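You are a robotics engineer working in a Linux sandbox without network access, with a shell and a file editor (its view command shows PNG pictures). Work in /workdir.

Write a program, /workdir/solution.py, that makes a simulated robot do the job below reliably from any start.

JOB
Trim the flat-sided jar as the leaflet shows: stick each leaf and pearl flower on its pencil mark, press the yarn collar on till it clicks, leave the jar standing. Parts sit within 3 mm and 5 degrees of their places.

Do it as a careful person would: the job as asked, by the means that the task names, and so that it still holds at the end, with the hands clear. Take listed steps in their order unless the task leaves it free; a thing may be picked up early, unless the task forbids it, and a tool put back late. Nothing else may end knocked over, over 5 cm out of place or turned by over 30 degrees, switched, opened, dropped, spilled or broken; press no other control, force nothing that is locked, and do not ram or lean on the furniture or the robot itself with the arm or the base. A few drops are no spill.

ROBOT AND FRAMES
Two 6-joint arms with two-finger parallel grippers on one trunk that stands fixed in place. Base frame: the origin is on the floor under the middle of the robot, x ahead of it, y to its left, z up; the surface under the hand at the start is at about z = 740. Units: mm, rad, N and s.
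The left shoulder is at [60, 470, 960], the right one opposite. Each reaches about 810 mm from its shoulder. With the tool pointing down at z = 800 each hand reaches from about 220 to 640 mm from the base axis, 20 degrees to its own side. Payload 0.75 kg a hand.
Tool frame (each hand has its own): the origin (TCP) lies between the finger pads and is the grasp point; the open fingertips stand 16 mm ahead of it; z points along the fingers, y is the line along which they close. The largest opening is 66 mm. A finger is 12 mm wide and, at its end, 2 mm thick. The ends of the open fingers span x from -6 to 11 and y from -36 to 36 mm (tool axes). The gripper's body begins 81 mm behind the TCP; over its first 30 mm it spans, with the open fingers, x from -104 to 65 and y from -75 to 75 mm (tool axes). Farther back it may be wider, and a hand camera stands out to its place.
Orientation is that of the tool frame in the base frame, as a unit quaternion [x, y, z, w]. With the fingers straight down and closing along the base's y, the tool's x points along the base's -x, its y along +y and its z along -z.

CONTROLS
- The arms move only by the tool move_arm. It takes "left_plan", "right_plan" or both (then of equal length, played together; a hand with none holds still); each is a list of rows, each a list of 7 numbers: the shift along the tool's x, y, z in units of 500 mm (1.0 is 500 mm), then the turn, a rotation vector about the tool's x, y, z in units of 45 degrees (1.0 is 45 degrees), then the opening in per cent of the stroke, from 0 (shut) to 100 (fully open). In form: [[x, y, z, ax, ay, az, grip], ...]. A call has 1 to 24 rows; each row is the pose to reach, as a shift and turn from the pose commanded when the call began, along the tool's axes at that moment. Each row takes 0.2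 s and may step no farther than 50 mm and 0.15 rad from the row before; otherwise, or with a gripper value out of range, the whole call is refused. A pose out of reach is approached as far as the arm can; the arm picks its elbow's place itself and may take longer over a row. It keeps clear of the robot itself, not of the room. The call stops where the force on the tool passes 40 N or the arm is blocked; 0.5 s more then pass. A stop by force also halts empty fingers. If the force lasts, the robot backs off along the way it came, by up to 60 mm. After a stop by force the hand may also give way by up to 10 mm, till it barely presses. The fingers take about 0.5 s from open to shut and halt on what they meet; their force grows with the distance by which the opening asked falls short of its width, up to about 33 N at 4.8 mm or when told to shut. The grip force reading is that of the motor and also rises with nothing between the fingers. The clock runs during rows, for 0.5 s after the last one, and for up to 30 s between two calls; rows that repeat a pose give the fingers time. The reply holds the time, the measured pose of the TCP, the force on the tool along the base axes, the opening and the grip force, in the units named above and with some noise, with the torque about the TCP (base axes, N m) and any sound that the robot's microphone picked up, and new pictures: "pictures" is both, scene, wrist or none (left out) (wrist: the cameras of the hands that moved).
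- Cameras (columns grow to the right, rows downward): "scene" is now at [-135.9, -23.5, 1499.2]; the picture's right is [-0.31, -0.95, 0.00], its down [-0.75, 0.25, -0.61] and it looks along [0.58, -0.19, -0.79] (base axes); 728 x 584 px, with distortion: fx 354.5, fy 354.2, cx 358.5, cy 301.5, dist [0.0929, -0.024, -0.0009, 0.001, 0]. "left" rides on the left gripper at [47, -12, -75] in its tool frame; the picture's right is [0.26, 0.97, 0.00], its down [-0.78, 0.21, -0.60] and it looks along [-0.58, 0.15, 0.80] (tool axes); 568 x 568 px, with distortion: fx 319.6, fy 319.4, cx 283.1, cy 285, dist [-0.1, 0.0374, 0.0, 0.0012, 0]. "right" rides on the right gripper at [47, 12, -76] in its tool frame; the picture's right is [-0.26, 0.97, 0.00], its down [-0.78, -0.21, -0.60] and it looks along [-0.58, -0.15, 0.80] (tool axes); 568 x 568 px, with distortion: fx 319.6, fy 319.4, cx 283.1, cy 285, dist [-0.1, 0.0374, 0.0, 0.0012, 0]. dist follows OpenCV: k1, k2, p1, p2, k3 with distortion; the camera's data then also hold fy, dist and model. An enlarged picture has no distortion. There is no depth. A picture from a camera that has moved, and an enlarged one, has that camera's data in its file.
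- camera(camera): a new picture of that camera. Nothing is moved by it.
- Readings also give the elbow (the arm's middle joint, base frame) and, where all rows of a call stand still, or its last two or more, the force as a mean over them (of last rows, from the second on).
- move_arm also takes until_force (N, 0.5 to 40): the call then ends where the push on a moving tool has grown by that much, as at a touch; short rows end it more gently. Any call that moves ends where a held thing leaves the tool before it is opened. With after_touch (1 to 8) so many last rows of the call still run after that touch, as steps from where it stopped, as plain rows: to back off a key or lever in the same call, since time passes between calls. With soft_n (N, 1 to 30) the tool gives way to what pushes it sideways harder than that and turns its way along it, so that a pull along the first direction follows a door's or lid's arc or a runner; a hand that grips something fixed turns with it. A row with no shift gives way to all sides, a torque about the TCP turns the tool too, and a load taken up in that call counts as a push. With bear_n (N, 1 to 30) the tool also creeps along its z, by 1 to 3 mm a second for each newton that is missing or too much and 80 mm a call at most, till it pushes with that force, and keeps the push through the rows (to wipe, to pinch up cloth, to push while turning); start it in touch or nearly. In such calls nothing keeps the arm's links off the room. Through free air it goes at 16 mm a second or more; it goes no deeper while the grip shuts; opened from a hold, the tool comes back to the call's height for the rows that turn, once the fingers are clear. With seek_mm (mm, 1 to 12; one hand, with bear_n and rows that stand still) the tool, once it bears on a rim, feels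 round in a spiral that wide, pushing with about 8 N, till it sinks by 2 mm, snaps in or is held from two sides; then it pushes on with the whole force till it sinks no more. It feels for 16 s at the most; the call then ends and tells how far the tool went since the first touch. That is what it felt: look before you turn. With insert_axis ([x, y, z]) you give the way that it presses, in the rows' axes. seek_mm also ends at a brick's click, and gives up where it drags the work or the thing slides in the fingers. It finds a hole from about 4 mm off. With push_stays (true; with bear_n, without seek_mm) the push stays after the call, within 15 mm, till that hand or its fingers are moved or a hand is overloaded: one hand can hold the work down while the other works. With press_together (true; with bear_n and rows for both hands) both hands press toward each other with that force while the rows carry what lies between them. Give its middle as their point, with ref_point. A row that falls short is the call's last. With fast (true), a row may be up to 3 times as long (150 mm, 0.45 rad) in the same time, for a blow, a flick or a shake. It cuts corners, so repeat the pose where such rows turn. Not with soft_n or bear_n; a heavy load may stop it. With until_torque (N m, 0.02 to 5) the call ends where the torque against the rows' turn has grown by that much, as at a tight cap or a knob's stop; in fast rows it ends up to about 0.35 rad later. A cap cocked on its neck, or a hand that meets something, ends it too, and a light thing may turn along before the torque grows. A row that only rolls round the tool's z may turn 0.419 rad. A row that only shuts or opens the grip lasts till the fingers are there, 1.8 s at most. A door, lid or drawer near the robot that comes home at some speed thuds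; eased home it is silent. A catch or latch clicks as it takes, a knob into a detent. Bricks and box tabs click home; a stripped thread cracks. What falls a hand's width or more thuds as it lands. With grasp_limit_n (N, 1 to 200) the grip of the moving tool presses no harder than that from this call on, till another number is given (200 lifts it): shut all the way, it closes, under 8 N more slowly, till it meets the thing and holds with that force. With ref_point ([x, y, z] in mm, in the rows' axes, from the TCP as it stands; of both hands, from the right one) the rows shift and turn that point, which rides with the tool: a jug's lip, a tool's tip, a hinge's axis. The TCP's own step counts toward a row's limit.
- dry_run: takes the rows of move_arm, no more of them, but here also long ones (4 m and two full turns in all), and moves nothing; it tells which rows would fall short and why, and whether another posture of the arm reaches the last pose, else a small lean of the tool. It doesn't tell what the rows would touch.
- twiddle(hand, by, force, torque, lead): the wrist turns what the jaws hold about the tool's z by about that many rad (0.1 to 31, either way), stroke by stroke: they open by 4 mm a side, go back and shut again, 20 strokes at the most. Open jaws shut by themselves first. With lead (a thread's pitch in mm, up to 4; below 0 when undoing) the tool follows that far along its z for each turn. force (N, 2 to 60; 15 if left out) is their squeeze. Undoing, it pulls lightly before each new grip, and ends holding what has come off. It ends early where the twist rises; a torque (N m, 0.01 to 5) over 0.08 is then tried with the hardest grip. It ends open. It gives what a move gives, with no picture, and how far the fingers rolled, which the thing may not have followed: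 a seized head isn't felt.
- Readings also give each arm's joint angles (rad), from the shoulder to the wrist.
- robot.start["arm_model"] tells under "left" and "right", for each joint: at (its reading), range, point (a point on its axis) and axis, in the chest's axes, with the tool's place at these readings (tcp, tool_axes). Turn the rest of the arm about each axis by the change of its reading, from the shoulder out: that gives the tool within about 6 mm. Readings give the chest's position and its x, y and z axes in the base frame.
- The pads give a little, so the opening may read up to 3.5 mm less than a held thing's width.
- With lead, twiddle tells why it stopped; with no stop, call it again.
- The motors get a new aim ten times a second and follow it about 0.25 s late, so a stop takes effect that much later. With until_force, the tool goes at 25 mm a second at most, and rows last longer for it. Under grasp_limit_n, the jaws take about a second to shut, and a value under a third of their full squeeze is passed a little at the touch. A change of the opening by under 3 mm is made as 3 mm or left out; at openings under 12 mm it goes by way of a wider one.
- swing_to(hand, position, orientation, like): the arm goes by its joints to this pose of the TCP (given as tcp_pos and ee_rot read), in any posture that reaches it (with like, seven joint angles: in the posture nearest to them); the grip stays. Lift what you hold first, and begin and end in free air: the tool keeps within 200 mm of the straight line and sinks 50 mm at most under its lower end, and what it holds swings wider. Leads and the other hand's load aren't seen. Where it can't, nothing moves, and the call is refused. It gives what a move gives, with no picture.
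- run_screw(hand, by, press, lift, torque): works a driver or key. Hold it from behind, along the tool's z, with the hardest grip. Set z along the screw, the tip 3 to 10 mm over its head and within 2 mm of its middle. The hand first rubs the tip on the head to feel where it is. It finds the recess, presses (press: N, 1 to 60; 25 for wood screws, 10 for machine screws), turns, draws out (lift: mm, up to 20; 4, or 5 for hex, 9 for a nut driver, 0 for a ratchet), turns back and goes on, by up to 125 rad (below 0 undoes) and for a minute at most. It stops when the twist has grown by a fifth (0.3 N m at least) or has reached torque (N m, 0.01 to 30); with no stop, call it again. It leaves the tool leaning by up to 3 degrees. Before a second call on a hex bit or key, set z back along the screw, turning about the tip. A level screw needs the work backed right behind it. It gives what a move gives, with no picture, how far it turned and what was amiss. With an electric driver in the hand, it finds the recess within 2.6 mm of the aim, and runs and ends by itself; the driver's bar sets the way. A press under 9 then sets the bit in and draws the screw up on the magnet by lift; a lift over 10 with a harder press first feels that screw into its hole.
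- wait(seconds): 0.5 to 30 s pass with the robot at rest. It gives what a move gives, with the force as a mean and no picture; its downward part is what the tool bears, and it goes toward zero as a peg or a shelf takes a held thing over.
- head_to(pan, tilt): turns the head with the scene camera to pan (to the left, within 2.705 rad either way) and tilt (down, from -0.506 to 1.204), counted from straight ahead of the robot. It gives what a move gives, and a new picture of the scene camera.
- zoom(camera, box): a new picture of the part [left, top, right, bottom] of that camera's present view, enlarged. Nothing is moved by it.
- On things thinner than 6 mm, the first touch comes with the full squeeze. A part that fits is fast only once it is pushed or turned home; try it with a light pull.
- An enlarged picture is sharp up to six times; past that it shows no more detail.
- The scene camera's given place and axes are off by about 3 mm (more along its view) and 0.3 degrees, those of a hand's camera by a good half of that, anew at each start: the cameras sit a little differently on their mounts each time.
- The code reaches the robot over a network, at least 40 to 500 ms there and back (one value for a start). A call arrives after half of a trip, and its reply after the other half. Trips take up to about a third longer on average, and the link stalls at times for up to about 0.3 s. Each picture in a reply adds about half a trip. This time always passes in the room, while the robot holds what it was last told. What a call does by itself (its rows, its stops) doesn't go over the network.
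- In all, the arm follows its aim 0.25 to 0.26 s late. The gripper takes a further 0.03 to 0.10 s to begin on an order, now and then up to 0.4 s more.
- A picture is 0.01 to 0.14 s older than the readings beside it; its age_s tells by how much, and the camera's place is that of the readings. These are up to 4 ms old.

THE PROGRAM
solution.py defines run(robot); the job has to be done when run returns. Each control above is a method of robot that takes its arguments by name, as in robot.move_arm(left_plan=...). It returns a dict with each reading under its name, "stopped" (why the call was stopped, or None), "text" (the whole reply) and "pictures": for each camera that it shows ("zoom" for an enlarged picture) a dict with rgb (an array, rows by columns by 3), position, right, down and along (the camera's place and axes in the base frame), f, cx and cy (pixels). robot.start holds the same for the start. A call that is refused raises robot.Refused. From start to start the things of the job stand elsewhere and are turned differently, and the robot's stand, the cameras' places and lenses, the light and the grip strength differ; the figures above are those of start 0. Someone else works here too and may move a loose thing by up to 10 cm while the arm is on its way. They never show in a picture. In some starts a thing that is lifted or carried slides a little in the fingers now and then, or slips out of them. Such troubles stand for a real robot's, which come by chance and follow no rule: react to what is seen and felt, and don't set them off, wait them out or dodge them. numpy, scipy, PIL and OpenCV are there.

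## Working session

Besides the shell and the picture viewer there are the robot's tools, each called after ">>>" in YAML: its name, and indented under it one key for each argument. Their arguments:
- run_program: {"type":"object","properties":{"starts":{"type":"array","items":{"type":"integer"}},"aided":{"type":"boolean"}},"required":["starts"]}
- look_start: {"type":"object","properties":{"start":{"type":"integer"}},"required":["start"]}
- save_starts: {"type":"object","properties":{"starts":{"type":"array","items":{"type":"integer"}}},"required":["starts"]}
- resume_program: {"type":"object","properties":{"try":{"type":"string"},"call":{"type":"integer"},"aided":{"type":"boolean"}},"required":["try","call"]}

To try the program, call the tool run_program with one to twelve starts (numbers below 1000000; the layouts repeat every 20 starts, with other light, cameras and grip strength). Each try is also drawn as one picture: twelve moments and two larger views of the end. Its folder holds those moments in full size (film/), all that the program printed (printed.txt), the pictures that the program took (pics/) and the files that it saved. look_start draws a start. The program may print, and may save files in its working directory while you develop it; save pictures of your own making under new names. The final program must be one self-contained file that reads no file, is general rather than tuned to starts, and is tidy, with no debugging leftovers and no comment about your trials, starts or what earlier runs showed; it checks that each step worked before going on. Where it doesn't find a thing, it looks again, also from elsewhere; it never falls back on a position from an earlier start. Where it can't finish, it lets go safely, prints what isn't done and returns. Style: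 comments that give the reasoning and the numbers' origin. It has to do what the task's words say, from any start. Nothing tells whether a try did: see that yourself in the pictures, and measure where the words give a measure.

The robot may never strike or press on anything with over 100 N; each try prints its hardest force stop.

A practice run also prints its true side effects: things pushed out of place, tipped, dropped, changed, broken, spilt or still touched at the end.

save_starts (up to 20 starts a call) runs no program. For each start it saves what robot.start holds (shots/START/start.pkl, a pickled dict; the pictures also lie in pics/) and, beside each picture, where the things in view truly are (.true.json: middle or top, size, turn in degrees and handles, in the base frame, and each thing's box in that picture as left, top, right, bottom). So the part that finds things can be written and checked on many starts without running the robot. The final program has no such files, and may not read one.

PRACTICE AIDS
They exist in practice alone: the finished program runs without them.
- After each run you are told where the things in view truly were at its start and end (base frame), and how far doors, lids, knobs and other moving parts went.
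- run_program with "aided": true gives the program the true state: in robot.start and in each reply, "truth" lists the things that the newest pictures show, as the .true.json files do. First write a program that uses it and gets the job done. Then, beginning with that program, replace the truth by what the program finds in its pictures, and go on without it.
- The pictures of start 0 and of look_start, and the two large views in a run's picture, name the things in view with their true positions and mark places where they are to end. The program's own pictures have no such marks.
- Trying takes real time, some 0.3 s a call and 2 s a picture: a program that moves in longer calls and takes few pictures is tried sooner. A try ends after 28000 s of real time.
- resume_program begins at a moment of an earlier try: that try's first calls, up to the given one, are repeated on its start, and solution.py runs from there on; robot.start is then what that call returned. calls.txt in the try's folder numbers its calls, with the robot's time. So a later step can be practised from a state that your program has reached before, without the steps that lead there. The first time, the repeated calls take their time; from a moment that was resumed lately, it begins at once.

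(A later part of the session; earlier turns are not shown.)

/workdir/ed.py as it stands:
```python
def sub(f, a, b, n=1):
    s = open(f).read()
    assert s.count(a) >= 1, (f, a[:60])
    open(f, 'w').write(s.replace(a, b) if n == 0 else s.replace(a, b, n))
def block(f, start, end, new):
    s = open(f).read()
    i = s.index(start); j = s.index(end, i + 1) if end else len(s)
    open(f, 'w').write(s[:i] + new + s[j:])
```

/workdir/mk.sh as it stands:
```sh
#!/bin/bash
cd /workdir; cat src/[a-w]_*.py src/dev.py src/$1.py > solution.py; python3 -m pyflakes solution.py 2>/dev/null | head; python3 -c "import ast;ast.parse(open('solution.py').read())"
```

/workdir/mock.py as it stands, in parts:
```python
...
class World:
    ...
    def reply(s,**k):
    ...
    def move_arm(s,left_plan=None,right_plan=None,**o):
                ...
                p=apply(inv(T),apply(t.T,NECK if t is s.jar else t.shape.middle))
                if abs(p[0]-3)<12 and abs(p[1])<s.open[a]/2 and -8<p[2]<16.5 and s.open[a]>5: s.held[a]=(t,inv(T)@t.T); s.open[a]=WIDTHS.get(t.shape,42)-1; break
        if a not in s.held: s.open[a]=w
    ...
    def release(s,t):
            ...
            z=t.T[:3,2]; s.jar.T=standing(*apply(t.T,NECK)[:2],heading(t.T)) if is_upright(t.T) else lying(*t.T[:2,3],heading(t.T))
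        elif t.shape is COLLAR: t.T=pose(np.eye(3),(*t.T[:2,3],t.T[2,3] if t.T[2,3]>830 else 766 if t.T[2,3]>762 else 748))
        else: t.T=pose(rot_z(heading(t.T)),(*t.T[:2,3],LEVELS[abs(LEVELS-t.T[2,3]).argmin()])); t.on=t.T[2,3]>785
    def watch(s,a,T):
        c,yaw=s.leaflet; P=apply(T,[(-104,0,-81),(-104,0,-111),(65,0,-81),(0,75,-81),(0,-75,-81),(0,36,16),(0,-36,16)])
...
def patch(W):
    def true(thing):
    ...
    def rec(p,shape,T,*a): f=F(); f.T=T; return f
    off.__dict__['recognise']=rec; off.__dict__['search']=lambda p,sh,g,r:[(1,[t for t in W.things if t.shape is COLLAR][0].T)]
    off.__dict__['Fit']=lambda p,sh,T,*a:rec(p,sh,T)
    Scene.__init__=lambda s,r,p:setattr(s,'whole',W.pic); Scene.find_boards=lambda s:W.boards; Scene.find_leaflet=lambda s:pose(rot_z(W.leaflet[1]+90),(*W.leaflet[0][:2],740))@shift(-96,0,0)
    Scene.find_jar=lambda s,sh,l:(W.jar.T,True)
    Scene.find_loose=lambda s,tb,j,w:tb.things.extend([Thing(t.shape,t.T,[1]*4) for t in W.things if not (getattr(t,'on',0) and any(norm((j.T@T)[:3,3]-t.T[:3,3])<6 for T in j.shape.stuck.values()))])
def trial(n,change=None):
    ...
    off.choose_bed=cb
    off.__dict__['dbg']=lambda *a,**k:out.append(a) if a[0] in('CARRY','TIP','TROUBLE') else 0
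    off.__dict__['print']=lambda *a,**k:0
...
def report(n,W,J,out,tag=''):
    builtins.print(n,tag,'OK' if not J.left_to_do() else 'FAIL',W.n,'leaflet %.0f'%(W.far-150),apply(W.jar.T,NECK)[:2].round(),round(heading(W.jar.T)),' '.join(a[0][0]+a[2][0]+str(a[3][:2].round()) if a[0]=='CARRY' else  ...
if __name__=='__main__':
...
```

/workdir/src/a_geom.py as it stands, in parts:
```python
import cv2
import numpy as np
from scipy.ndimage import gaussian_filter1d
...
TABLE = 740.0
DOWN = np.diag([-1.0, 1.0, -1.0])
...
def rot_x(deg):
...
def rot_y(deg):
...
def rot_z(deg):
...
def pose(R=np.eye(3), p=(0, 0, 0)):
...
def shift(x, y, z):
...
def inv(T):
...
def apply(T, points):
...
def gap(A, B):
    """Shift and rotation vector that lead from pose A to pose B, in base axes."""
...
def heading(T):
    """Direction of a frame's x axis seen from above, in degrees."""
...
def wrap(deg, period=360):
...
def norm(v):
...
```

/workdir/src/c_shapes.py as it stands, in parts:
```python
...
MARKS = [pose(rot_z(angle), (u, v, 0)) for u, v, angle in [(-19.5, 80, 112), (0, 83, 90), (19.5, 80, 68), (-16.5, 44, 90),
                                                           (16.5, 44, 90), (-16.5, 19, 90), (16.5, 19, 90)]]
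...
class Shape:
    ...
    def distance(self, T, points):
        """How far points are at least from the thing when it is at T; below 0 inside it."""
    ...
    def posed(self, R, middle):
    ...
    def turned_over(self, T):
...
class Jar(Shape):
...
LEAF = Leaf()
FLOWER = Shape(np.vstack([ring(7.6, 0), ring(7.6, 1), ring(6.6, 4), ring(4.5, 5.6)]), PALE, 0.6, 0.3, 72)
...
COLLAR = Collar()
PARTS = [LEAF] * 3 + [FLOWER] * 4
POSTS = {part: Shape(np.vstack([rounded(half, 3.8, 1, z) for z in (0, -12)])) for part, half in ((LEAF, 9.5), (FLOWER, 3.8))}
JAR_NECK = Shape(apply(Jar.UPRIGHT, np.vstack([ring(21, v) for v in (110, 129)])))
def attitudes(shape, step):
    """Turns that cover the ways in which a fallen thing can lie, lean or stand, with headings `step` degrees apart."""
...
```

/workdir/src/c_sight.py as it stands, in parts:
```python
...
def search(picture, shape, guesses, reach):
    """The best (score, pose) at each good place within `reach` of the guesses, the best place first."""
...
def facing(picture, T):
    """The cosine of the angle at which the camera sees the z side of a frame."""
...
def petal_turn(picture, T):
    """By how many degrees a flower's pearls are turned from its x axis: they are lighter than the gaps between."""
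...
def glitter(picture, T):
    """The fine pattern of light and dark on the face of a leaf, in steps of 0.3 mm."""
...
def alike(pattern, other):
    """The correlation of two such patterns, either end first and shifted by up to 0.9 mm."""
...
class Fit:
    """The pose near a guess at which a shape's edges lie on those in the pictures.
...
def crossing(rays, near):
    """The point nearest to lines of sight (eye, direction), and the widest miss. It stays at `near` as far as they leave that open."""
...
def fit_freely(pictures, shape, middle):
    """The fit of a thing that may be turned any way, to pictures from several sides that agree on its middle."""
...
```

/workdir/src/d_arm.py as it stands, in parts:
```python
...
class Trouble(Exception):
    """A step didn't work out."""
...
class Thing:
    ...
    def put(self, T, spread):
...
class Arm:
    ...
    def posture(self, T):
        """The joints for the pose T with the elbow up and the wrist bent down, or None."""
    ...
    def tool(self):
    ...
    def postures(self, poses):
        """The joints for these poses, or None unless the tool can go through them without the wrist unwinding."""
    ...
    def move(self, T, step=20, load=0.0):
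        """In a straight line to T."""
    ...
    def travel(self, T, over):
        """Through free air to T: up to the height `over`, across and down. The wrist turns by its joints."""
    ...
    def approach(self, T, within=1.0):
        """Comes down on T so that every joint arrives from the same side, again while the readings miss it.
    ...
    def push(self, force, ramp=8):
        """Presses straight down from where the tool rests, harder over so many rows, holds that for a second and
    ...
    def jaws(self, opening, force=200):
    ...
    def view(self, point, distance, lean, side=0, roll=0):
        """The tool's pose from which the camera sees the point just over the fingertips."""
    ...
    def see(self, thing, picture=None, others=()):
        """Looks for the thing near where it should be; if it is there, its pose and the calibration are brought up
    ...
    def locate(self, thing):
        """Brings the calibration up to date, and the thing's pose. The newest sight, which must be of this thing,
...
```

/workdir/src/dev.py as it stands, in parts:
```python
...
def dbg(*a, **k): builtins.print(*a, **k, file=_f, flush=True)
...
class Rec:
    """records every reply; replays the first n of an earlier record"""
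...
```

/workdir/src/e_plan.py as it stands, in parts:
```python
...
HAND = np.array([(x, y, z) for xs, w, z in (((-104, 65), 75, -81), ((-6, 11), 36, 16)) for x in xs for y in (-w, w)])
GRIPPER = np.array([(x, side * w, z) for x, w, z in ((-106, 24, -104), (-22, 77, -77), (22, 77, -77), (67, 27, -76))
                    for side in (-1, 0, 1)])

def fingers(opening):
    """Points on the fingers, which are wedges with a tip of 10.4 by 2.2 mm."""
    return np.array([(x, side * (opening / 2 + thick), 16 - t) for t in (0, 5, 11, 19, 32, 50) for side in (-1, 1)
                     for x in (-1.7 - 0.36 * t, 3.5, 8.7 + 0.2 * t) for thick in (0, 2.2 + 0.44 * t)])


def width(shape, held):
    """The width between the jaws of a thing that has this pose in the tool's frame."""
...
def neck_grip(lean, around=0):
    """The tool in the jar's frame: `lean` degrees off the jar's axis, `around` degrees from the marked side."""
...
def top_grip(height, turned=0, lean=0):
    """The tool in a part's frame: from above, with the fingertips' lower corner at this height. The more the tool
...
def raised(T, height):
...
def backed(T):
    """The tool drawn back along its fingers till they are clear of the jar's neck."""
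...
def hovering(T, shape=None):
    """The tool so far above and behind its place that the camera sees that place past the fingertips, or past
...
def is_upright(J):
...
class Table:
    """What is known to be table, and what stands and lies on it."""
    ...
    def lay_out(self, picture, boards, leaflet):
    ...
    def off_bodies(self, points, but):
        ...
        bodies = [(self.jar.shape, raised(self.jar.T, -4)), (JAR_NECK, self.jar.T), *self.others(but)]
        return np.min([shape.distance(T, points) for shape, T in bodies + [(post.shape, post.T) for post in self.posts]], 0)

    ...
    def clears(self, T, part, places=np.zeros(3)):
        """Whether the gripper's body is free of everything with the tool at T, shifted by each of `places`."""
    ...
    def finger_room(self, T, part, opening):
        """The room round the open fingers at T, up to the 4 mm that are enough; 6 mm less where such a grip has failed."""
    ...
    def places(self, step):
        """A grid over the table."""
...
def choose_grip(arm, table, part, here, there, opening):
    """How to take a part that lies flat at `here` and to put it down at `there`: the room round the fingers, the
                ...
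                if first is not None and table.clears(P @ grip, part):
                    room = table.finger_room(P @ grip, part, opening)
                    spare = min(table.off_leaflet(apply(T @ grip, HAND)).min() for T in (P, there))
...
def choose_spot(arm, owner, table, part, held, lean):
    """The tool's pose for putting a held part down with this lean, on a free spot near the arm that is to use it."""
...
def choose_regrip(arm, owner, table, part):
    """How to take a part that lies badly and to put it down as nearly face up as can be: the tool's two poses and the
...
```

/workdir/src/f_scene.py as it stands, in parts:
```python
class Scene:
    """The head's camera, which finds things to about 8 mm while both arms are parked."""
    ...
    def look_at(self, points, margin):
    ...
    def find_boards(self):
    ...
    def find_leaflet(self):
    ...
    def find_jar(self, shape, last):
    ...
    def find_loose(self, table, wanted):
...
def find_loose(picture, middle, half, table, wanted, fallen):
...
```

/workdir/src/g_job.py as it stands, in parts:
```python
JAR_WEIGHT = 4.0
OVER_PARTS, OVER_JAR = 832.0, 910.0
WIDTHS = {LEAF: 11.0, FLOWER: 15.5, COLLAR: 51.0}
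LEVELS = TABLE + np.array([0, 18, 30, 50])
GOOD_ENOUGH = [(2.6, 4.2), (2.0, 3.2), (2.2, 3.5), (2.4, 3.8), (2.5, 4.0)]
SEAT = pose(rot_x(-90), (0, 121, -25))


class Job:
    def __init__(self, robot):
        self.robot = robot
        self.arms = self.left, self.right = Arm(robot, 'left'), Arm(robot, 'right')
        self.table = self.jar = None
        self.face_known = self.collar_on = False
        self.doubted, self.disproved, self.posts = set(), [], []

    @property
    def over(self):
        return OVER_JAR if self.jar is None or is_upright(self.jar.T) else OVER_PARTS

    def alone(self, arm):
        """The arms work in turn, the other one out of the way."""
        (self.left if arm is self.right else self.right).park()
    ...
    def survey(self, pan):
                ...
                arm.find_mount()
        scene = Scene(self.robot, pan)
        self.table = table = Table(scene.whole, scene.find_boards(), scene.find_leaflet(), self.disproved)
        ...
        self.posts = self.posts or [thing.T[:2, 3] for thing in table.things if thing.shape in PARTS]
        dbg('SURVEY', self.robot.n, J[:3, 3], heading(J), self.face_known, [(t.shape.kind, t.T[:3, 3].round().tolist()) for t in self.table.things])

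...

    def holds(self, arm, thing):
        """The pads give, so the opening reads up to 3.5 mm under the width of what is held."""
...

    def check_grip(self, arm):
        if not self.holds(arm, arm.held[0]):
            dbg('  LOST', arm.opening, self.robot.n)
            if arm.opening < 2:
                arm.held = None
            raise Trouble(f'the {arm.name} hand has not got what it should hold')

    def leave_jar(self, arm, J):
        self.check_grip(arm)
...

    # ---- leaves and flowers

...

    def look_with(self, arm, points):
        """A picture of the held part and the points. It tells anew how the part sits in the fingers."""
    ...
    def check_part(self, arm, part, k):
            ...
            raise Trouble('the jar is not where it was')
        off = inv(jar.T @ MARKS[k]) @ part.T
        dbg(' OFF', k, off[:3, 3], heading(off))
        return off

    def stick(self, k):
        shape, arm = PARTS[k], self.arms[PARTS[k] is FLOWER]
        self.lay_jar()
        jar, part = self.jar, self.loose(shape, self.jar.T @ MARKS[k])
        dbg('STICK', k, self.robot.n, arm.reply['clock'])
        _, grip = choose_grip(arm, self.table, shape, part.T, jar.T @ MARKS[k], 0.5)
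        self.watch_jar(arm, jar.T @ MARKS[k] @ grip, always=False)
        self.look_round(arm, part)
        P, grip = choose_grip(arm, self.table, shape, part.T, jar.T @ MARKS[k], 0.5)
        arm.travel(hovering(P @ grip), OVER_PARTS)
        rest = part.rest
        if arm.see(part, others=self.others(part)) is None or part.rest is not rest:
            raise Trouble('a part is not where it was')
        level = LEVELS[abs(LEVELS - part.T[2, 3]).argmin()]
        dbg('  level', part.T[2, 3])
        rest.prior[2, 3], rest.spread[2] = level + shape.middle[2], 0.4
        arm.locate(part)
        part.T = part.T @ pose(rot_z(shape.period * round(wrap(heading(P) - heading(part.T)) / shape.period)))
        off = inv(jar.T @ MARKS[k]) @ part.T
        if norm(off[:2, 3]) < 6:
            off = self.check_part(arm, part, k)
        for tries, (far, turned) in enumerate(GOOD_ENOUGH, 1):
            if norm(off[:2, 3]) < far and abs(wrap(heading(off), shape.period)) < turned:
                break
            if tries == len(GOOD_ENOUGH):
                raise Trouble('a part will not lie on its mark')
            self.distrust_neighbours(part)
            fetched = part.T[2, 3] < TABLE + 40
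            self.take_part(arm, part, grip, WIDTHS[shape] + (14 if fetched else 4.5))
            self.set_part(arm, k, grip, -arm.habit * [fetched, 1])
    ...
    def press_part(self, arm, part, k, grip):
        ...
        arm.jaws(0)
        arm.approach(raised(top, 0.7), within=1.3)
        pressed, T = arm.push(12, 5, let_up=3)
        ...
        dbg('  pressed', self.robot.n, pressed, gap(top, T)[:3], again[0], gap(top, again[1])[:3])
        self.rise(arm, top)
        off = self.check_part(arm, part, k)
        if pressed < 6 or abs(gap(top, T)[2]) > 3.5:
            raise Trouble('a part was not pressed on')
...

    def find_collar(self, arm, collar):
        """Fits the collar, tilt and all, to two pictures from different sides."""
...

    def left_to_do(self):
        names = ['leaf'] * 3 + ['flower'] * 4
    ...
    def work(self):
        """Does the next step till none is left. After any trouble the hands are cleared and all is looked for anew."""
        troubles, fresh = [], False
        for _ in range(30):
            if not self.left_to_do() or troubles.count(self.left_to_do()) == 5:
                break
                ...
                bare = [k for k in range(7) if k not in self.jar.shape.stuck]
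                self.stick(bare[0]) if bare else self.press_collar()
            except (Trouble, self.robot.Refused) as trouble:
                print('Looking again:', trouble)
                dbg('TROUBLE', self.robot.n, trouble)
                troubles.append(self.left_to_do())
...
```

```bash
cd /workdir && python3 - <<'EOF'
from ed import *
sub('src/a_geom.py','import cv2\n','from itertools import combinations\n\nimport cv2\n')
block('src/e_plan.py','GRIPPER =','\n\ndef fingers','''GRIPPER = np.array([(x, side * w, z) for side in (-1, -0.5, 0, 0.5, 1) for x, w, z in (
    (-106, 24, -104), (-78, 24, -95), (-50, 24, -86), (-22, 77, -77), (22, 77, -77), (45, 27, -76), (67, 27, -76))])
''')
f='src/g_job.py'
block(f,'JAR_WEIGHT','    @property\n    def over','''JAR_WEIGHT = 4.0
OVER_PARTS, OVER_JAR = 832.0, 910.0
WIDTHS = {LEAF: 11.0, FLOWER: 15.5, COLLAR: 51.0}
LEVELS = TABLE + np.array([0, 18, 30, 50])
GOOD_ENOUGH = [(2.6, 4.2), (2.0, 3.2), (2.2, 3.5), (2.4, 3.8), (2.5, 4.0)]
SEAT = pose(rot_x(-90), (0, 121, -25))
CLOSE_VIEWS = [(175, 8, 0), (185, 32, 55), (185, 32, -55), (185, 38, 0), (185, 26, 105), (185, 26, -105), (185, -15, 0),
               (185, 24, 0), (235, 45, 25), (235, 45, -25), (260, 55, 0)]


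class Job:
    def __init__(self, robot):
        self.robot, self.table = robot, Table()
        self.arms = self.left, self.right = Arm(robot, 'left'), Arm(robot, 'right')
        self.face_known = self.collar_on = False
        self.doubted, self.troubles, self.pattern = set(), [], None

    @property
    def jar(self):
        return self.table.jar

''')
block(f,'        scene = Scene(self.robot, pan)',"        dbg('SURVEY'",'''        scene, table = Scene(self.robot, pan), self.table
        table.lay_out(scene.whole, scene.find_boards(), scene.find_leaflet())
        shape = self.jar.shape if self.jar else Jar()
        J, self.face_known = scene.find_jar(shape, self.jar and self.jar.T)
        table.jar = Thing(shape, J, (6, 6, 0.3, 0.04))
        left = [part for k, part in enumerate(PARTS) if k not in shape.stuck]
        scene.find_loose(table, {COLLAR: int(not self.collar_on), LEAF: left.count(LEAF), FLOWER: left.count(FLOWER)})
        table.posts = table.posts or [(POSTS[thing.shape], pose(rot_z(heading(thing.T)), [*thing.middle[:2], TABLE + 30]))
                                      for thing in table.things if thing.shape in PARTS]
''')
sub('src/e_plan.py',"for shape, T in bodies + [(post.shape, post.T) for post in self.posts]], 0)","for shape, T in bodies + self.posts], 0)")
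block(f,'    def holds(self','    def leave_jar','''    def check_grip(self, arm):
        """The pads give, so the opening reads up to 3.5 mm under the width of what is held."""
        thing, held = arm.held
        if not -4.5 < arm.opening - width(thing.shape, held) < 3.5:
            dbg('  LOST', arm.opening, self.robot.n)
            raise Trouble(f'the {arm.name} hand has not got what it should hold')

''')
block(f,'    # ---- leaves and flowers','    def look_with(','''    # ---- loose things

    def loose(self, shape, place):
        """The loose thing of this shape that is nearest to its place. The hands look for what the head can't see."""
        table = self.table
        spots = sorted(table.places(130), key=lambda spot: norm(spot - self.jar.T[:3, 3]))
        while not any(thing.shape is shape for thing in table.things):
            if not spots:
                table.disproved.clear()
                raise Trouble('a part is not to be seen')
            spot = spots.pop(0) + [0, 0, TABLE + 15]
            arm = self.left if spot[1] > 0 else self.right
            V = arm.view(spot, 270, 10)
            if arm.posture(V) is not None and table.clears(V, None):
                self.alone(arm).travel(V, OVER_JAR)
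                picture = arm.look_at(spot, 115)
                for fallen in (False, True):
                    find_loose(picture, spot[:2], 115, table, {shape: 1}, fallen)
        return min((thing for thing in table.things if thing.shape is shape), key=lambda thing: norm(gap(thing.T, place)[:2]))

    def others(self, part):
        """The poses of the parts that could be taken for this one."""
        return [T for _, T in self.table.others(part)]

    def shows_face(self, picture, shape, T):
        """A flower's face has pearls. A leaf's has the glitter that was seen on a leaf on its post: the same side
        correlates by 0.6 to 1, the glued one by under 0.3."""
        dbg('   face?', facing(picture, T), petal_turn(picture, T)[1] if shape is FLOWER else self.pattern is None or alike(self.pattern, glitter(picture, T)))
        if shape is FLOWER:
            return petal_turn(picture, T)[1] > 0.025
        return self.pattern is None or alike(self.pattern, glitter(picture, T)) > 0.48

    def examine(self, arm, part):
        """Finds how a part lies, whichever way that is, from three sides on which nothing hides it."""
        shape, middle, table = part.shape, part.middle, self.table
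        guesses = [shape.posed(R, middle) for R in attitudes(shape, 12)]
        views = [V for V in (arm.view(middle, *view) for view in CLOSE_VIEWS)
                 if arm.posture(V) is not None and table.clears(V, part) and table.finger_room(V, part, 66) > 3]
        sights, best = [], (0.6, None, [])
        for looks, V in enumerate(views[:6], 1):
            self.alone(arm).travel(V, self.over)
            picture = arm.look_at(middle, shape.radius + 26)
            found = [(score, apply(T, shape.middle)) for score, T in search(picture, shape, guesses, 24)
                     if score > 0.3 and all(norm(gap(T, other)[:2]) > 7 for other in self.others(part))]
            dbg('  look', self.robot.n, found[:2])
            for _, point in found[:1]:
                sight = (picture, (picture.T[:3, 3], point - picture.T[:3, 3]))
                for group in [*combinations(sights, 1), *combinations(sights, 2)]:
                    pictures, rays = zip(*group, sight)
                    point, miss = crossing(rays, middle)
                    if miss < 3.5 * shape.cell:
                        fit = fit_freely(pictures, shape, point)
                        dbg('   fit', len(pictures), apply(fit.T, shape.middle), fit.T[:3, 2], f'{miss:.1f} {fit.share:.2f}')
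                        best = max(best, (fit.share + 0.15 * len(group), fit.T, pictures), key=lambda option: option[0])
                sights.append(sight)
            if (looks >= 3 and best[0] > 1) or looks - len(sights) == 3:
                break
        _, T, pictures = best
        if T is None:
            table.disproved.append(middle)
            raise Trouble('a part is not where it was')
        front = max(pictures, key=lambda picture: abs(facing(picture, T)))
        if (T[2, 2] if shape is COLLAR else facing(front, T)) < 0:
            T = shape.turned_over(T)
        if shape is not COLLAR and not any([self.shows_face(p, shape, T) for p in pictures if p is front or facing(p, T) > 0.4]):
            T = shape.turned_over(T)
        part.put(T, (3, 3, 2, 1.0 if shape is FLOWER else 0.1))
        dbg(' EXAMINED', self.robot.n, arm.name, shape.kind, part.middle, T[:3, 2], f'{heading(T):.0f} {best[0]:.2f}')

    def hover_over(self, arm, part, T):
        """Hovers over the grip T on an examined part, and gives that grip as it should be by the look from there."""
        arm.travel(hovering(T), self.over + 40)
        picture = arm.look_at(part.middle, part.shape.radius + 12)
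        fit = Fit([picture], part.shape, part.T, [2, 2, 1.2, 0.02, 0.02, 0.02], (6, 4, 2.5, 1.5, 1, 0.7))
        moved = apply(fit.T, part.shape.middle) - part.middle
        dbg('  over', self.robot.n, moved, fit.share)
        if fit.share < 0.45 or norm(moved) > 6:
            self.table.failed_grips.append(T)
            raise Trouble('a part is not where it was')
        part.T = shift(*moved) @ part.T
        return shift(*moved) @ T

    def take_part(self, arm, part, T, opening):
        """Grips a part that the hand hovers over and has just seen, with the tool at T."""
        arm.jaws(opening)
        reached, blocked = arm.approach(T, within=1.3)
        held = inv(reached) @ part.T
        held[1, 3] -= apply(held, part.shape.middle)[1]
        if not blocked:
            arm.jaws(0, 200 if part.shape is COLLAR else 12)
            dbg('  took', self.robot.n, arm.opening, width(part.shape, held), held[:3, 3], arm.force)
        if blocked or not -4.5 < arm.opening - width(part.shape, held) < 3.5:
            arm.jaws(opening)
            self.table.failed_grips.append(T)
            raise Trouble('the fingers came down on something' if blocked else 'the fingers did not close on the part alone')
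        arm.held = (part, held)

    def put_down(self, arm, T):
        part, held = arm.held
        arm.travel(hovering(T), self.over + 40)
        arm.approach(T, within=2.5)
        dbg('  put', self.robot.n, arm.opening, arm.force)
        arm.jaws(arm.opening + 16)
        arm.held = None
        part.put(T @ held, (5, 5, 3, 0.1))
        arm.move(hovering(T), step=10)

    def set_right(self, part, place):
        """Gets a part to lie flat and face up where its arm can take it to its place. The other arm helps if it is nearer."""
        owner, table = self.arms[part.shape is FLOWER], self.table
        for _ in range(7):
            far = {arm: norm((part.middle - arm.points[1])[:2]) for arm in self.arms}
            for arm in sorted((arm for arm in self.arms if far[arm] < 780), key=lambda arm: max(far[arm], 590) - (arm is owner)):
                self.examine(arm, part)
                if arm is owner and part.T[2, 2] > 0.999:
                    direct = choose_grip(arm, table, part, part.T, place, WIDTHS[part.shape] + 14)
                    if direct and (direct[0] > 2 or norm(gap(part.T, place)[:3]) < 7):
                        return
                plan = choose_regrip(arm, owner, table, part)
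                if plan:
                    T, spot, opening = plan
                    dbg(' REGRIP', self.robot.n, arm.name, 'lean %.0f to %.0f' % tuple(np.degrees(np.arcsin([T[2, 0], spot[2, 0]]))), spot[:3, 3], round(opening), 'room', table.finger_room(T, part, opening))
                    self.distrust_neighbours(part)
                    arm.jaws(opening)
                    self.take_part(arm, part, self.hover_over(arm, part, T), opening)
                    self.put_down(arm, spot)
                    break
            else:
                raise Trouble('no hand can get at a part')
        raise Trouble('a part will not lie face up')

    def grip_for(self, arm, part, place):
        found = choose_grip(arm, self.table, part, part.T, place, WIDTHS[part.shape] + 14)
        if found is None:
            raise Trouble(f'the {arm.name} arm cannot reach a part or its place')
        return found[1:]

    # ---- leaves and flowers

    def look_round(self, arm, part):
        """A slanted look, which with the one from above gives the part's height. Glitter may glare from one side."""
        for side in (0, 45, -45):
            V = arm.view(part.T[:3, 3], 175, 30, side)
            if arm.posture(V) is not None:
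                self.alone(arm).travel(V, self.over)
                if arm.see(part, others=self.others(part)):
                    return
        raise Trouble('a part is not where it was')

    def note_post(self, part):
        """The hand's camera tells better than the head's where the post under a part is."""
        for _, T in self.table.posts:
            if norm(gap(T, part.T)[:2]) < 12 and abs(gap(T, part.T)[2]) < 6:
                T[:2, 3] = part.T[:2, 3]

''')
block(f,'    def stick(self, k):','        off = inv(jar.T @ MARKS[k]) @ part.T\n        if norm(off[:2, 3]) < 6','''    def stick(self, k):
        shape, arm = PARTS[k], self.arms[PARTS[k] is FLOWER]
        self.lay_jar()
        jar, part = self.jar, self.loose(shape, self.jar.T @ MARKS[k])
        dbg('STICK', k, self.robot.n, arm.reply['clock'])
        self.watch_jar(arm, jar.T @ MARKS[k] @ top_grip(0), always=False)
        if self.troubles:
            self.set_right(part, jar.T @ MARKS[k])
        else:
            self.look_round(arm, part)
        self.note_post(part)
        P, grip = self.grip_for(arm, part, jar.T @ MARKS[k])
        arm.travel(hovering(P @ grip), OVER_PARTS)
        rest, picture = part.rest, arm.look_at(part.middle, shape.radius + 12)
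        if arm.see(part, picture, self.others(part)) is None or part.rest is not rest:
            self.table.failed_grips.append(P @ grip)
            raise Trouble('a part is not where it was')
        if shape is LEAF and self.pattern is None:
            self.pattern = glitter(picture, part.T)
        level = LEVELS[abs(LEVELS - part.T[2, 3]).argmin()]
        dbg('  level', part.T[2, 3])
        rest.prior[2, 3], rest.spread[2] = level + shape.middle[2], 0.4
        arm.locate(part)
        self.note_post(part)
        part.T = part.T @ pose(rot_z(shape.period * round(wrap(heading(P) - heading(part.T)) / shape.period)))
''')
sub(f,"self.take_part(arm, part, grip, WIDTHS[shape]","self.take_part(arm, part, part.T @ grip, WIDTHS[shape]")
block(f,'        arm.approach(raised(top, 0.7), within=1.3)','        self.rise(arm, top)','''        presses = []
        for force in (7, 4.5):
            arm.approach(raised(top, 0.7), within=1.3)
            presses.append(arm.push(force))
        dbg('  pressed', self.robot.n, [(pressed, gap(top, T)[:3]) for pressed, T in presses])
''')
sub(f,"if pressed < 6 or abs(gap(top, T)[2]) > 3.5:","if not any(pressed > 5 and abs(gap(top, T)[2]) < 3.5 for pressed, T in presses):")
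block(f,'    def find_collar(','    def left_to_do','''    def bring_collar(self, arm, collar):
        """Slips the collar over the neck and presses it down while it is still held."""
        jar = self.jar
        P, grip = self.grip_for(arm, collar, jar.T @ SEAT)
        arm.jaws(66)
        collar.T = P
        self.take_part(arm, collar, self.hover_over(arm, collar, P @ grip), 66)
        for _ in range(3):
            arm.travel(hovering(jar.T @ SEAT @ grip, COLLAR), OVER_JAR + 10)
            if arm.see(jar, self.look_with(arm, apply(jar.T, jar.shape.cloud))) is None:
                raise Trouble('the jar is not where it was')
            T = jar.T @ SEAT @ grip
            T = shift(*gap(T @ arm.held[1], jar.T @ SEAT)[:3]) @ T
            arm.approach(raised(T, 20), within=1.0)
            self.check_grip(arm)
            arm.move(raised(T, 1), step=4)
            dbg('  on neck', gap(T, arm.tool)[:3], arm.force, arm.heard)
            if gap(T, arm.tool)[2] < 8:
                break
            arm.move(raised(T, 30), step=8)
        else:
            raise Trouble('the collar will not go over the neck')
        self.push_till_click(arm, (12, 18, 24, 29))
        arm.jaws(66)
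        arm.held = None
        arm.move(raised(T, 40), step=8)

    def push_till_click(self, arm, forces):
        for force in forces:
            if not self.collar_on:
                pressed, T = arm.push(force, ramp=2)
                dbg('  push', force, pressed, T[:3, 3], arm.heard)
                self.collar_on = 'snap' in arm.heard or 'click' in arm.heard

    def press_collar(self):
        self.stand_jar()
        arm, jar, table = self.left, self.jar, self.table
        dbg('COLLAR', self.robot.n, arm.reply['clock'])
        self.watch_jar(arm, jar.T @ neck_grip(0, 90))
        seat = jar.T @ SEAT
        if not any(thing.shape is COLLAR for thing in table.things) and all(norm(place - seat[:3, 3]) > 15 for place in table.disproved):
            table.things.append(Thing(COLLAR, raised(seat, 5), (3, 3, 5, 0.1)))
        collar = self.loose(COLLAR, seat)
        self.set_right(collar, seat)
        arm.heard = ''
        if norm(gap(collar.T, seat)[:3]) > 7:
            self.bring_collar(arm, collar)
        if not self.collar_on:
            collar.T = jar.T @ SEAT
            T = collar.T @ self.grip_for(arm, collar, collar.T)[1]
            arm.travel(raised(T, 40), OVER_JAR + 10)
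            arm.jaws(45)
            arm.approach(raised(T, 14), within=1.5)
            self.push_till_click(arm, (20, 26, 31))
            arm.move(raised(T, 40), step=10)
        table.things.remove(collar)
        if not self.collar_on:
            raise Trouble('the collar did not click')

    # ---- the whole

    def let_go(self, arm):
        """Sets down what the hand may still hold, opens it and draws it back."""
        thing, held = arm.held or (None, None)
        if thing and thing.shape in WIDTHS and arm.opening > 2:
            arm.move(raised(arm.tool, max(0, self.over - arm.tool[2, 3])))
            spots = (choose_spot(arm, arm, self.table, thing, held, lean) for lean in (np.degrees(np.arcsin(arm.tool[2, 0])), 0))
            spot = next((spot for spot in spots if spot is not None), None)
            if spot is None:
                raise Trouble('there is no room to put a part down')
            self.put_down(arm, spot)
        elif thing and arm.opening > 20:
            taken = thing.T @ inv(held)
            if norm(gap(taken, arm.tool)[:3]) > 8:
                arm.move(raised(arm.tool, 15))
                arm.move(raised(taken, arm.tool[2, 3] - taken[2, 3] if is_upright(arm.tool @ held) else 15))
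                arm.move(taken, step=5)
            arm.jaws(60)
        arm.held = None
        if arm.grip == 0 and arm.opening > 1.5:
            arm.jaws(arm.opening + 10)
        if not arm.parked and arm.tool[2, 3] < self.over:
            T = backed(arm.tool)
            arm.move(T if arm.posture(T) is not None else raised(arm.tool, 30), step=12)

''')
sub(f,'''        troubles, fresh = [], False
        for _ in range(30):
            if not self.left_to_do() or troubles.count(self.left_to_do()) == 5:''','''        troubles, fresh = self.troubles, False
        for _ in range(45):
            if not self.left_to_do() or troubles.count(self.left_to_do()) == 9:''')
sub(f,'''                self.stick(bare[0]) if bare else self.press_collar()
''','''                self.stick(bare[0]) if bare else self.press_collar()
                self.table.disproved.clear()
                self.table.failed_grips.clear()
''')
sub('src/e_plan.py',"room = table.finger_room(P @ grip, part, opening)","room = table.finger_room(P @ grip, part, min(opening, 66))")
EOF
./mk.sh x6; cat mock2.py; sed -n '/def distrust/,/def unstick/p' src/g_job.py
```

```text
from mock import *
import mock
def mover(kind,rng):
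    def change(W):
        W.when=rng.integers(1,150) if kind=='lying' else 0; W.moved=None
        orig=W.move_arm
        def move_arm(**k):
            r=orig(**k)
            if W.moved is None:
                if kind=='lying': t=W.jar; go=W.n>=W.when and not is_upright(t.T) and not any(h[0] is t for h in W.held.values())
                elif kind=='late': t=W.jar; go=W.n>130 and is_upright(t.T) and not any(h[0] is t for h in W.held.values())
                else:
                    if not hasattr(W,'victim'):
                        c=[x for x in W.things if x.shape is {'collar':COLLAR,'leaf':LEAF,'flower':FLOWER}.get(kind)] or [W.jar]; W.victim=c[rng.integers(len(c))]
                    t=W.victim; go=min(norm(A.fk(A.q)[0][:3,3]-apply(t.T,t.shape.middle)) for A in W.k.values())<190
                if go:
                    front=240 if apply(W.j0,NECK)[0]<480 else 290
                    for _ in range(200):
                        a=rng.uniform(0,2*np.pi); d=rng.uniform(50,100); T=shift(d*np.cos(a),d*np.sin(a),0)@about(t.T,apply(t.T,t.shape.middle),rot_z(rng.uniform(-25,25)))
                        P=apply(T,t.shape.cloud); ob=np.min([(abs(apply(inv(B),P)[:,:2])-[100,120]).max(-1) for B in W.boards],0)
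                        L=pose(rot_z(W.leaflet[1]+90),(*W.leaflet[0][:2],740))@shift(-96,0,0); q=apply(inv(L),P)
                        if P[:,0].min()<front or ((q[:,0]>-3)&(abs(q[:,1])<213)).any(): continue
                        if any(x is not t and np.linalg.norm(P[:,:2]-x.T[:2,3],axis=1).min()<x.shape.radius for x in W.things+[W.jar] if not getattr(x,'on',0)): continue
                        if t is W.jar:
                            if ob.min()<2: continue
                        else:
                            if ob.min()<2 and ob.max()>-2: continue
                            T=pose(rot_z(heading(T)),(*T[:2,3],(740 if ob.min()>0 else 758)+(8 if t.shape is COLLAR else 0)))
                        if t is W.jar:
                            for x in W.things:
                                if getattr(x,'on',0): x.T=T@inv(t.T)@x.T
                        t.T=T; W.moved=(W.n,T[:3,3].round().tolist(),round(heading(T))); break
                    else: W.moved='nowhere'
            return r
        W.move_arm=move_arm; W.j0=W.jar.T
    return change
kinds=sys.argv[1].split(','); N=int(sys.argv[2]); s0=int(sys.argv[3]) if len(sys.argv)>3 else 0
for kind in kinds:
    ok=0
    for i in range(s0,s0+N):
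        W,J,out=trial(i%20,mover(kind,np.random.default_rng(i)))
        good=not J.left_to_do(); ok+=good
        if not good or W.far-150>-8 or W.log and W.log[-1]!='added' or N==1: report(i,W,J,out,f'{kind} {W.moved}')
    builtins.print(kind,ok,'/',N,flush=True)
    def distrust_neighbours(self, part):
        """A finger that goes between two leaves can shear the stuck one off, so that one is to be pressed again."""
        self.doubted |= {k for k, T in self.jar.shape.stuck.items() if norm(gap(self.jar.T @ T, part.T)[:3]) < 22.5}

    def unstick(self, k):
```

```bash
cd /workdir && python3 - <<'EOF'
from ed import *
f='mock.py'
block(f,"        elif t.shape is COLLAR: t.T=","    def watch(",'''        else:
            n=t.T[2,2]; low=apply(t.T,t.shape.cloud)[:,2].min(); s.log.append(('rel',round(n,2))) if n<.9 else 0
            if t.shape is COLLAR and low>830: return
            up=n>.33 or t.shape is COLLAR
            t.T=t.shape.posed(rot_z(heading(t.T) if n>.9 else np.random.uniform(0,360))@rot_x(0 if up else 180),t.middle)
            t.T=raised(t.T,LEVELS[abs(LEVELS-low).argmin()]-apply(t.T,t.shape.cloud)[:,2].min()); t.on=t.T[2,3]>785
''')
sub(f,"s.open[a]=WIDTHS.get(t.shape,42)-1;","s.open[a]=width(t.shape,inv(T)@t.T)-1;")
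sub(f,"if abs(p[0]-3)<12 and abs(p[1])<s.open[a]/2 and -8<p[2]<16.5","if abs(p[0]-3)<12 and abs(p[1])<s.open[a]/2 and -8<p[2]<17.5")
block(f,"; off.__dict__['search']","    Scene.__init__","""; off.__dict__['glitter']=lambda *a:0
    def examine(s,arm,part):
        t=true(part); views=[V for V in (arm.view(part.middle,*v) for v in CLOSE_VIEWS) if arm.posture(V) is not None and s.table.clears(V,part) and s.table.finger_room(V,part,66)>3]
        if len(views)<3: W.log.append(('views',arm.name,len(views)))
        if norm(t.middle-part.middle)>30 or len(views)<2: raise Trouble('not examined')
        for V in views[:3]: s.alone(arm).travel(V,s.over)
        part.put(t.T,[1]*4)
    def hover_over(s,arm,part,T):
        arm.travel(hovering(T),s.over+40)
        if norm(true(part).middle-part.middle)>6: raise Trouble('moved')
        return T
    Job.examine=examine; Job.hover_over=hover_over
""")
sub(f,"Scene.find_loose=lambda s,tb,j,w:","Scene.find_loose=lambda s,tb,w:")
sub(f,"norm((j.T@T)[:3,3]-t.T[:3,3])<6 for T in j.shape.stuck.values()","norm((tb.jar.T@T)[:3,3]-t.T[:3,3])<6 for T in tb.jar.shape.stuck.values()")
sub(f,"if a[0] in('CARRY','TIP','TROUBLE') else 0","if a[0] in('CARRY','TIP','TROUBLE',' REGRIP') else 0")
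sub(f,"'T'+a[3][0] if a[0]=='TIP' else","'T'+a[3][0] if a[0]=='TIP' else 'R'+a[2][0]+a[3][4:] if a[0]==' REGRIP' else")
EOF
time python3 mock.py 0 1 11 12 2>&1 | cut -c1-700
```

```text
0  FAIL 159 leaflet -143 [ 375. -114.] 30 bed 362,-92,30 0s Cr[ 374. -114.] Tr Tr Traceback (most recent call last):
  File "/workdir/mock.py", line 111, in trial
    try: J.work()
         ~~~~~~^^
  File "<string>", line 603, in work
  File "<string>", line 533, in press_collar
  File "<string>", line 192, in stand_jar
  File "<string>", line 486, in check_trim
  File "<string>", line 132, in __init__
  File "<string>", line 67, in meas []
1  FAIL 159 leaflet -150 [ 368. -108.] 30 bed 356,-86,30 0s Cr[ 368. -108.] Tr Tr Traceback (most recent call last):
  File "/workdir/mock.py", line 111, in trial
    try: J.work()
         ~~~~~~^^
  File "<string>", line 603, in work
  File "<string>", line 533, in press_collar
  File "<string>", line 192, in stand_jar
  File "<string>", line 486, in check_trim
  File "<string>", line 132, in __init__
  File "<string>", line 67, in meas []
11  FAIL 161 leaflet -138 [388. -89.] 35 bed 374,-68,35 0s Cr[388. -88.] Tr Tr Traceback (most recent call last):
  File "/workdir/mock.py", line 111, in trial
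    try: J.work()
         ~~~~~~^^
  File "<string>", line 603, in work
  File "<string>", line 533, in press_collar
  File "<string>", line 192, in stand_jar
  File "<string>", line 486, in check_trim
  File "<string>", line 132, in __init__
  File "<string>", line 67, in measur ['added']
12  FAIL 163 leaflet -150 [447. -66.] 50 bed 428,-50,50 3s Cr[447. -66.] Tr Tr Traceback (most recent call last):
  File "/workdir/mock.py", line 111, in trial
    try: J.work()
         ~~~~~~^^
  File "<string>", line 603, in work
  File "<string>", line 533, in press_collar
  File "<string>", line 192, in stand_jar
  File "<string>", line 486, in check_trim
  File "<string>", line 132, in __init__
  File "<string>", line 67, in measur []
real	0m21.836s
user	0m21.852s
sys	0m0.644s
```

```bash
cd /workdir && python3 - <<'EOF'
from ed import *
sub('mock.py',"; off.__dict__['glitter']=lambda *a:0","; off.__dict__['glitter']=lambda *a:0; off.__dict__['Fit']=lambda p,sh,T,*a:rec(p,sh,T)")
EOF
cat > mock3.py <<'EOF'
# fallen parts: python3 mock3.py KINDS N [first]
from mock import *
class Done(Exception): pass
def faller(kind,rng):
    shape={'leaf':LEAF,'flower':FLOWER,'collar':COLLAR}[kind.split('-')[0]]; how=kind.split('-')[1]
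    def change(W):
        orig=W.move_arm; W.moved=None; front=240 if W.jar.T[0,3]<460 else 290
        def move_arm(**k):
            r=orig(**k)
            for a,(t,h) in list(W.held.items()):
                if t.shape is shape and W.moved is None:
                    start=t.middle
                    for _ in range(500):
                        p=start+(apply(W.jar.T,[0,60,0])-start)*rng.uniform(0,1)+rng.normal(size=3)*35
                        R=rot_z(rng.uniform(0,360))@{'down':rot_x(180),'up':np.eye(3),'edge':rot_x(90),'lean':rot_y(rng.uniform(20,60)+rng.integers(2)*100*(shape is not COLLAR))}[how]
                        T=shape.posed(R,p); ob=np.min([(abs(apply(inv(B),apply(T,shape.cloud))[:,:2])-[100,120]).max(-1) for B in W.boards],0)
                        if ob.min()<0<ob.max() or p[0]<front+shape.radius: continue
                        T=raised(T,(740 if ob.min()>0 else 758)-apply(T,shape.cloud)[:,2].min()); P=apply(T,shape.cloud)
                        if W.jar.shape.distance(W.jar.T,P).min()<0 or JAR_NECK.distance(W.jar.T,P).min()<0: continue
                        if any(x is not t and norm((x.middle-p)[:2])<x.shape.radius+shape.radius for x in W.things) or norm((p-start)[:2])<15: continue
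                        break
                    t.T=T; del W.held[a]; W.open[a]=0; W.moved=t.middle.round().tolist(); r=W.reply(); r['stopped']='slipped'
            return r
        W.move_arm=move_arm
    return change
kinds=sys.argv[1].split(','); N=int(sys.argv[2]); s0=int(sys.argv[3]) if len(sys.argv)>3 else 0
for kind in kinds:
    ok=0; regr=[]; t0=time.time()
    for i in range(s0,s0+N):
        W,J,out=trial(i%20,faller(kind,np.random.default_rng(i)))
        good=not J.left_to_do(); ok+=good; R=[a for a in out if a[0]==' REGRIP']; regr.append(''.join(a[2][0]+a[3][4:].replace(' to ','>')+';' for a in R))
        odd=[l for l in W.log if l!='added' and l[0]!='rel']
        if not good or odd or len(R)>2 or N==1: W.log=odd; report(i,W,J,out[3:],f'{kind} {W.moved}')
    builtins.print(kind,ok,'/',N,'%.0fs'%(time.time()-t0),' |'.join(regr),flush=True)
EOF
(time python3 mock.py 0 1 11 12 2>&1 | cut -c1-400) & (python3 mock3.py leaf-down,flower-down 8 2>&1 | cut -c1-600); wait
```

```text
0  OK 187 leaflet -137 [332.  -8.] 30 bed 362,-92,30 0s Cr[ 374. -114.] Tr Tr Cr[332.  -8.] []
1  OK 204 leaflet -150 [332.  -2.] 30 bed 356,-86,30 0s Cr[ 368. -108.] Tr Tr Cr[332.  -2.] Rl 0 to -45 []
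11  OK 206 leaflet -138 [338.  -2.] 35 bed 374,-68,35 0s Cr[388. -88.] Tr Tr Cr[338.  -2.] Rl 0 to -45 ['added']
12  OK 207 leaflet -150 [332.  -2.] 50 bed 428,-50,50 3s Cr[447. -66.] Tr Tr Cr[332.  -2.] Rl 0 to -30 []
1 leaf-down [357.0, 63.0, 742.0] OK 265 leaflet -150 [332.  -2.] 30 the left arm fell short: slipped Rl 0 to -66 Rl 51 to -66 Tr Cr[332.  -2.] Rl 0 to -45 []
leaf-down 8 / 8 80s l -15>52;l 51>-66; |l 0>-66;l 51>-66;l 0>-45; |l 38>-66;l 51>-66; |l 51>-66; |l 38>-66;l 51>-66; |l 51>-66; |l 45>-66; |l 30>-66;l 51>-66;
flower-down 8 / 8 97s r 45>-66; |r 45>-66;l 0>-45; |r 51>-66; |r 45>-66; |r 45>-66; |r 45>-66; |r 51>-66; |r 45>-66;
real	0m34.037s
user	0m32.981s
sys	0m0.673s
```

```bash
cd /workdir && cat > src/x13.py <<'EOF'
def run(robot):
    rng = np.random.default_rng(int(abs(robot.start['left_tcp_pos'][0]) * 10) + SEED)
    dropped = set()
    def drop(job, arm, key, goal):
        if key in dropped or arm.tool[2, 3] > TABLE + 58: return
        dropped.add(key)
        a = arm.tool
        for _ in range(50):
            f = 0.02 if rng.random() < 0.25 else rng.uniform(0, 0.95)
            p = a[:3, 3] + (goal - a[:3, 3]) * f; p[2] = rng.uniform(850, 875) + 50 * (key == 'collar')
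            T = pose(rot_z(rng.uniform(0, 360)) @ rot_y(rng.uniform(-75, -40) if key != 'collar' else rng.uniform(-50, 20)) @ DOWN, p)
            if arm.postures([T]) is not None and job.table.clears(T, None): break
        arm.travel(T, p[2] + 15)
        arm.jaws(66)
        dbg('INJECT', job.robot.n, key, p)
        raise Trouble('injected')
    set_part, look_with, examine = Job.set_part, Job.look_with, Job.examine
    def my_set(job, arm, k, grip, aside):
        try: drop(job, arm, k, (job.jar.T @ MARKS[k])[:3, 3])
        except Trouble:
            arm.held = None; raise
        set_part(job, arm, k, grip, aside)
    take_part = Job.take_part
    def my_take(job, arm, part, T, opening):
        take_part(job, arm, part, T, opening)
        if part.shape is COLLAR and part.T[2, 2] > .999:
            try: drop(job, arm, 'collar', job.jar.middle)
            except Trouble:
                arm.held = None; raise
    def my_examine(job, arm, part):
        try: examine(job, arm, part)
        finally:
            r = job.robot.camera(camera=arm.name) if 'truth' in robot.start else {}
            for t in r.get('truth', []):
                if norm(np.array(t.get('centre', [0, 0, 0])) - part.middle) < 25 and 'board' not in t['name']:
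                    dbg(' TRUE', {k: v for k, v in t.items() if k not in ('box', 'size', 'handles')})
    Job.set_part, Job.take_part, Job.examine = my_set, my_take, my_examine
    Job(Rec(robot)).work()
SEED = 0
EOF
./mk.sh x13
```

```text
(no output)
```

>>> run_program:
  starts: [100,101]
  aided: true

```text
start 100: the program ran to its end; ended at 496 s after 240 calls; force stops 0; side effects: none; picture: runs/037_start100/film.png
truly, at the start (base frame, mm): flat-sided jar middle [455.0, -100.0, 804.0], turned -90.0 degrees; glitter leaf middle [326.0, 132.0, 772.0], turned -92.0 degrees; glitter leaf middle [391.0, 130.0, 772.0], turned -92.0 degrees; glitter leaf middle [456.0, 128.0, 772.0], turned -92.0 degrees; large pearl flower middle [409.0, -325.0, 773.0], turned -80.0 degrees; large pearl flower middle [423.0, -399.0, 773.0], turned -63.0 degrees; large pearl flower middle [483.0, -312.0, 773.0], turned -46.0 degrees; yarn collar middle [468.0, 189.0, 766.0], turned -77.0 degrees; leaf board middle [392.0, 165.0, 755.0], turned -92.0 degrees; flower board middle [462.0, -362.0, 755.0], turned -80.0 degrees; jar leaflet middle [710.0, 5.0, 873.0], turned -78.0 degrees
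truly, at the end (base frame, mm): flat-sided jar middle [318.0, -42.0, 765.0], turned 31.0 degrees; glitter leaf middle [327.0, 62.0, 742.0], turned 4.0 degrees; glitter leaf middle [391.0, 130.0, 772.0], turned -92.0 degrees; glitter leaf middle [456.0, 129.0, 772.0], turned -92.0 degrees; large pearl flower middle [409.0, -325.0, 773.0], turned -80.0 degrees; large pearl flower middle [423.0, -399.0, 773.0], turned -63.0 degrees; yarn collar middle [468.0, 189.0, 766.0], turned -77.0 degrees; flower board middle [462.0, -362.0, 755.0], turned -80.0 degrees; leaf board middle [392.0, 165.0, 755.0], turned -92.0 degrees
Looking again: injected
Looking again: a part is not where it was
Looking again: a part is not where it was
Looking again: a part is not where it was
Looking again: a part is not where it was
Looking again: a part is not where it was
Looking again: a part is not where it was
Looking again: the fingers came down on something
Looking again: a part is not where it was
Not done: leaf 1, leaf 2, leaf 3, flower 4, flower 5, flower 6, flower 7, the collar

start 101: the program ran to its end; ended at 1309 s after 600 calls; force stops 0; side effects: none; picture: runs/037_start101/film.png
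truly, at the start (base frame, mm): flat-sided jar middle [455.0, -100.0, 804.0], turned -90.0 degrees; glitter leaf middle [331.0, 141.0, 772.0], turned -86.0 degrees; glitter leaf middle [395.0, 145.0, 772.0], turned -86.0 degrees; glitter leaf middle [460.0, 150.0, 772.0], turned -86.0 degrees; large pearl flower middle [344.0, -278.0, 773.0], turned -87.0 degrees; large pearl flower middle [348.0, -353.0, 773.0], turned -70.0 degrees; large pearl flower middle [419.0, -273.0, 773.0], turned -53.0 degrees; large pearl flower middle [423.0, -348.0, 773.0], turned -36.0 degrees; yarn collar middle [271.0, 103.0, 762.0], turned -8.0 degrees; leaf board middle [393.0, 180.0, 755.0], turned -86.0 degrees; flower board middle [391.0, -320.0, 755.0], turned -87.0 degrees; jar leaflet middle [702.0, -120.0, 873.0], turned -86.0 degrees
truly, at the end (base frame, mm): flat-sided jar middle [336.0, -41.0, 765.0], turned 3.0 degrees; glitter leaf middle [315.0, -24.0, 792.0], turned 114.0 degrees; glitter leaf middle [335.0, -24.0, 792.0], turned -90.0 degrees; glitter leaf middle [356.0, -23.0, 792.0], turned 72.0 degrees; large pearl flower middle [321.0, -81.0, 793.0], turned 26.0 degrees; large pearl flower middle [348.0, -353.0, 773.0], turned -69.0 degrees; large pearl flower middle [418.0, -273.0, 773.0], turned -52.0 degrees; large pearl flower middle [423.0, -348.0, 773.0], turned -35.0 degrees; yarn collar middle [268.0, 96.0, 760.0], turned -7.0 degrees; flower board middle [391.0, -320.0, 755.0], turned -86.0 degrees; leaf board middle [393.0, 181.0, 755.0], turned -86.0 degrees
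Looking again: injected
Looking again: the left arm fell short: out of reach
Looking again: injected
Looking again: injected
Looking again: the fingers came down on something
Looking again: the fingers came down on something
Looking again: injected
Looking again: the fingers came down on something
Looking again: the fingers came down on something
Looking again: the fingers came down on something
Looking again: the fingers came down on something
Looking again: the fingers came down on something
Looking again: the fingers came down on something
Looking again: the fingers came down on something
Looking again: the fingers came down on something
Not done: flower 4, flower 5, flower 6, flower 7, the collar
```

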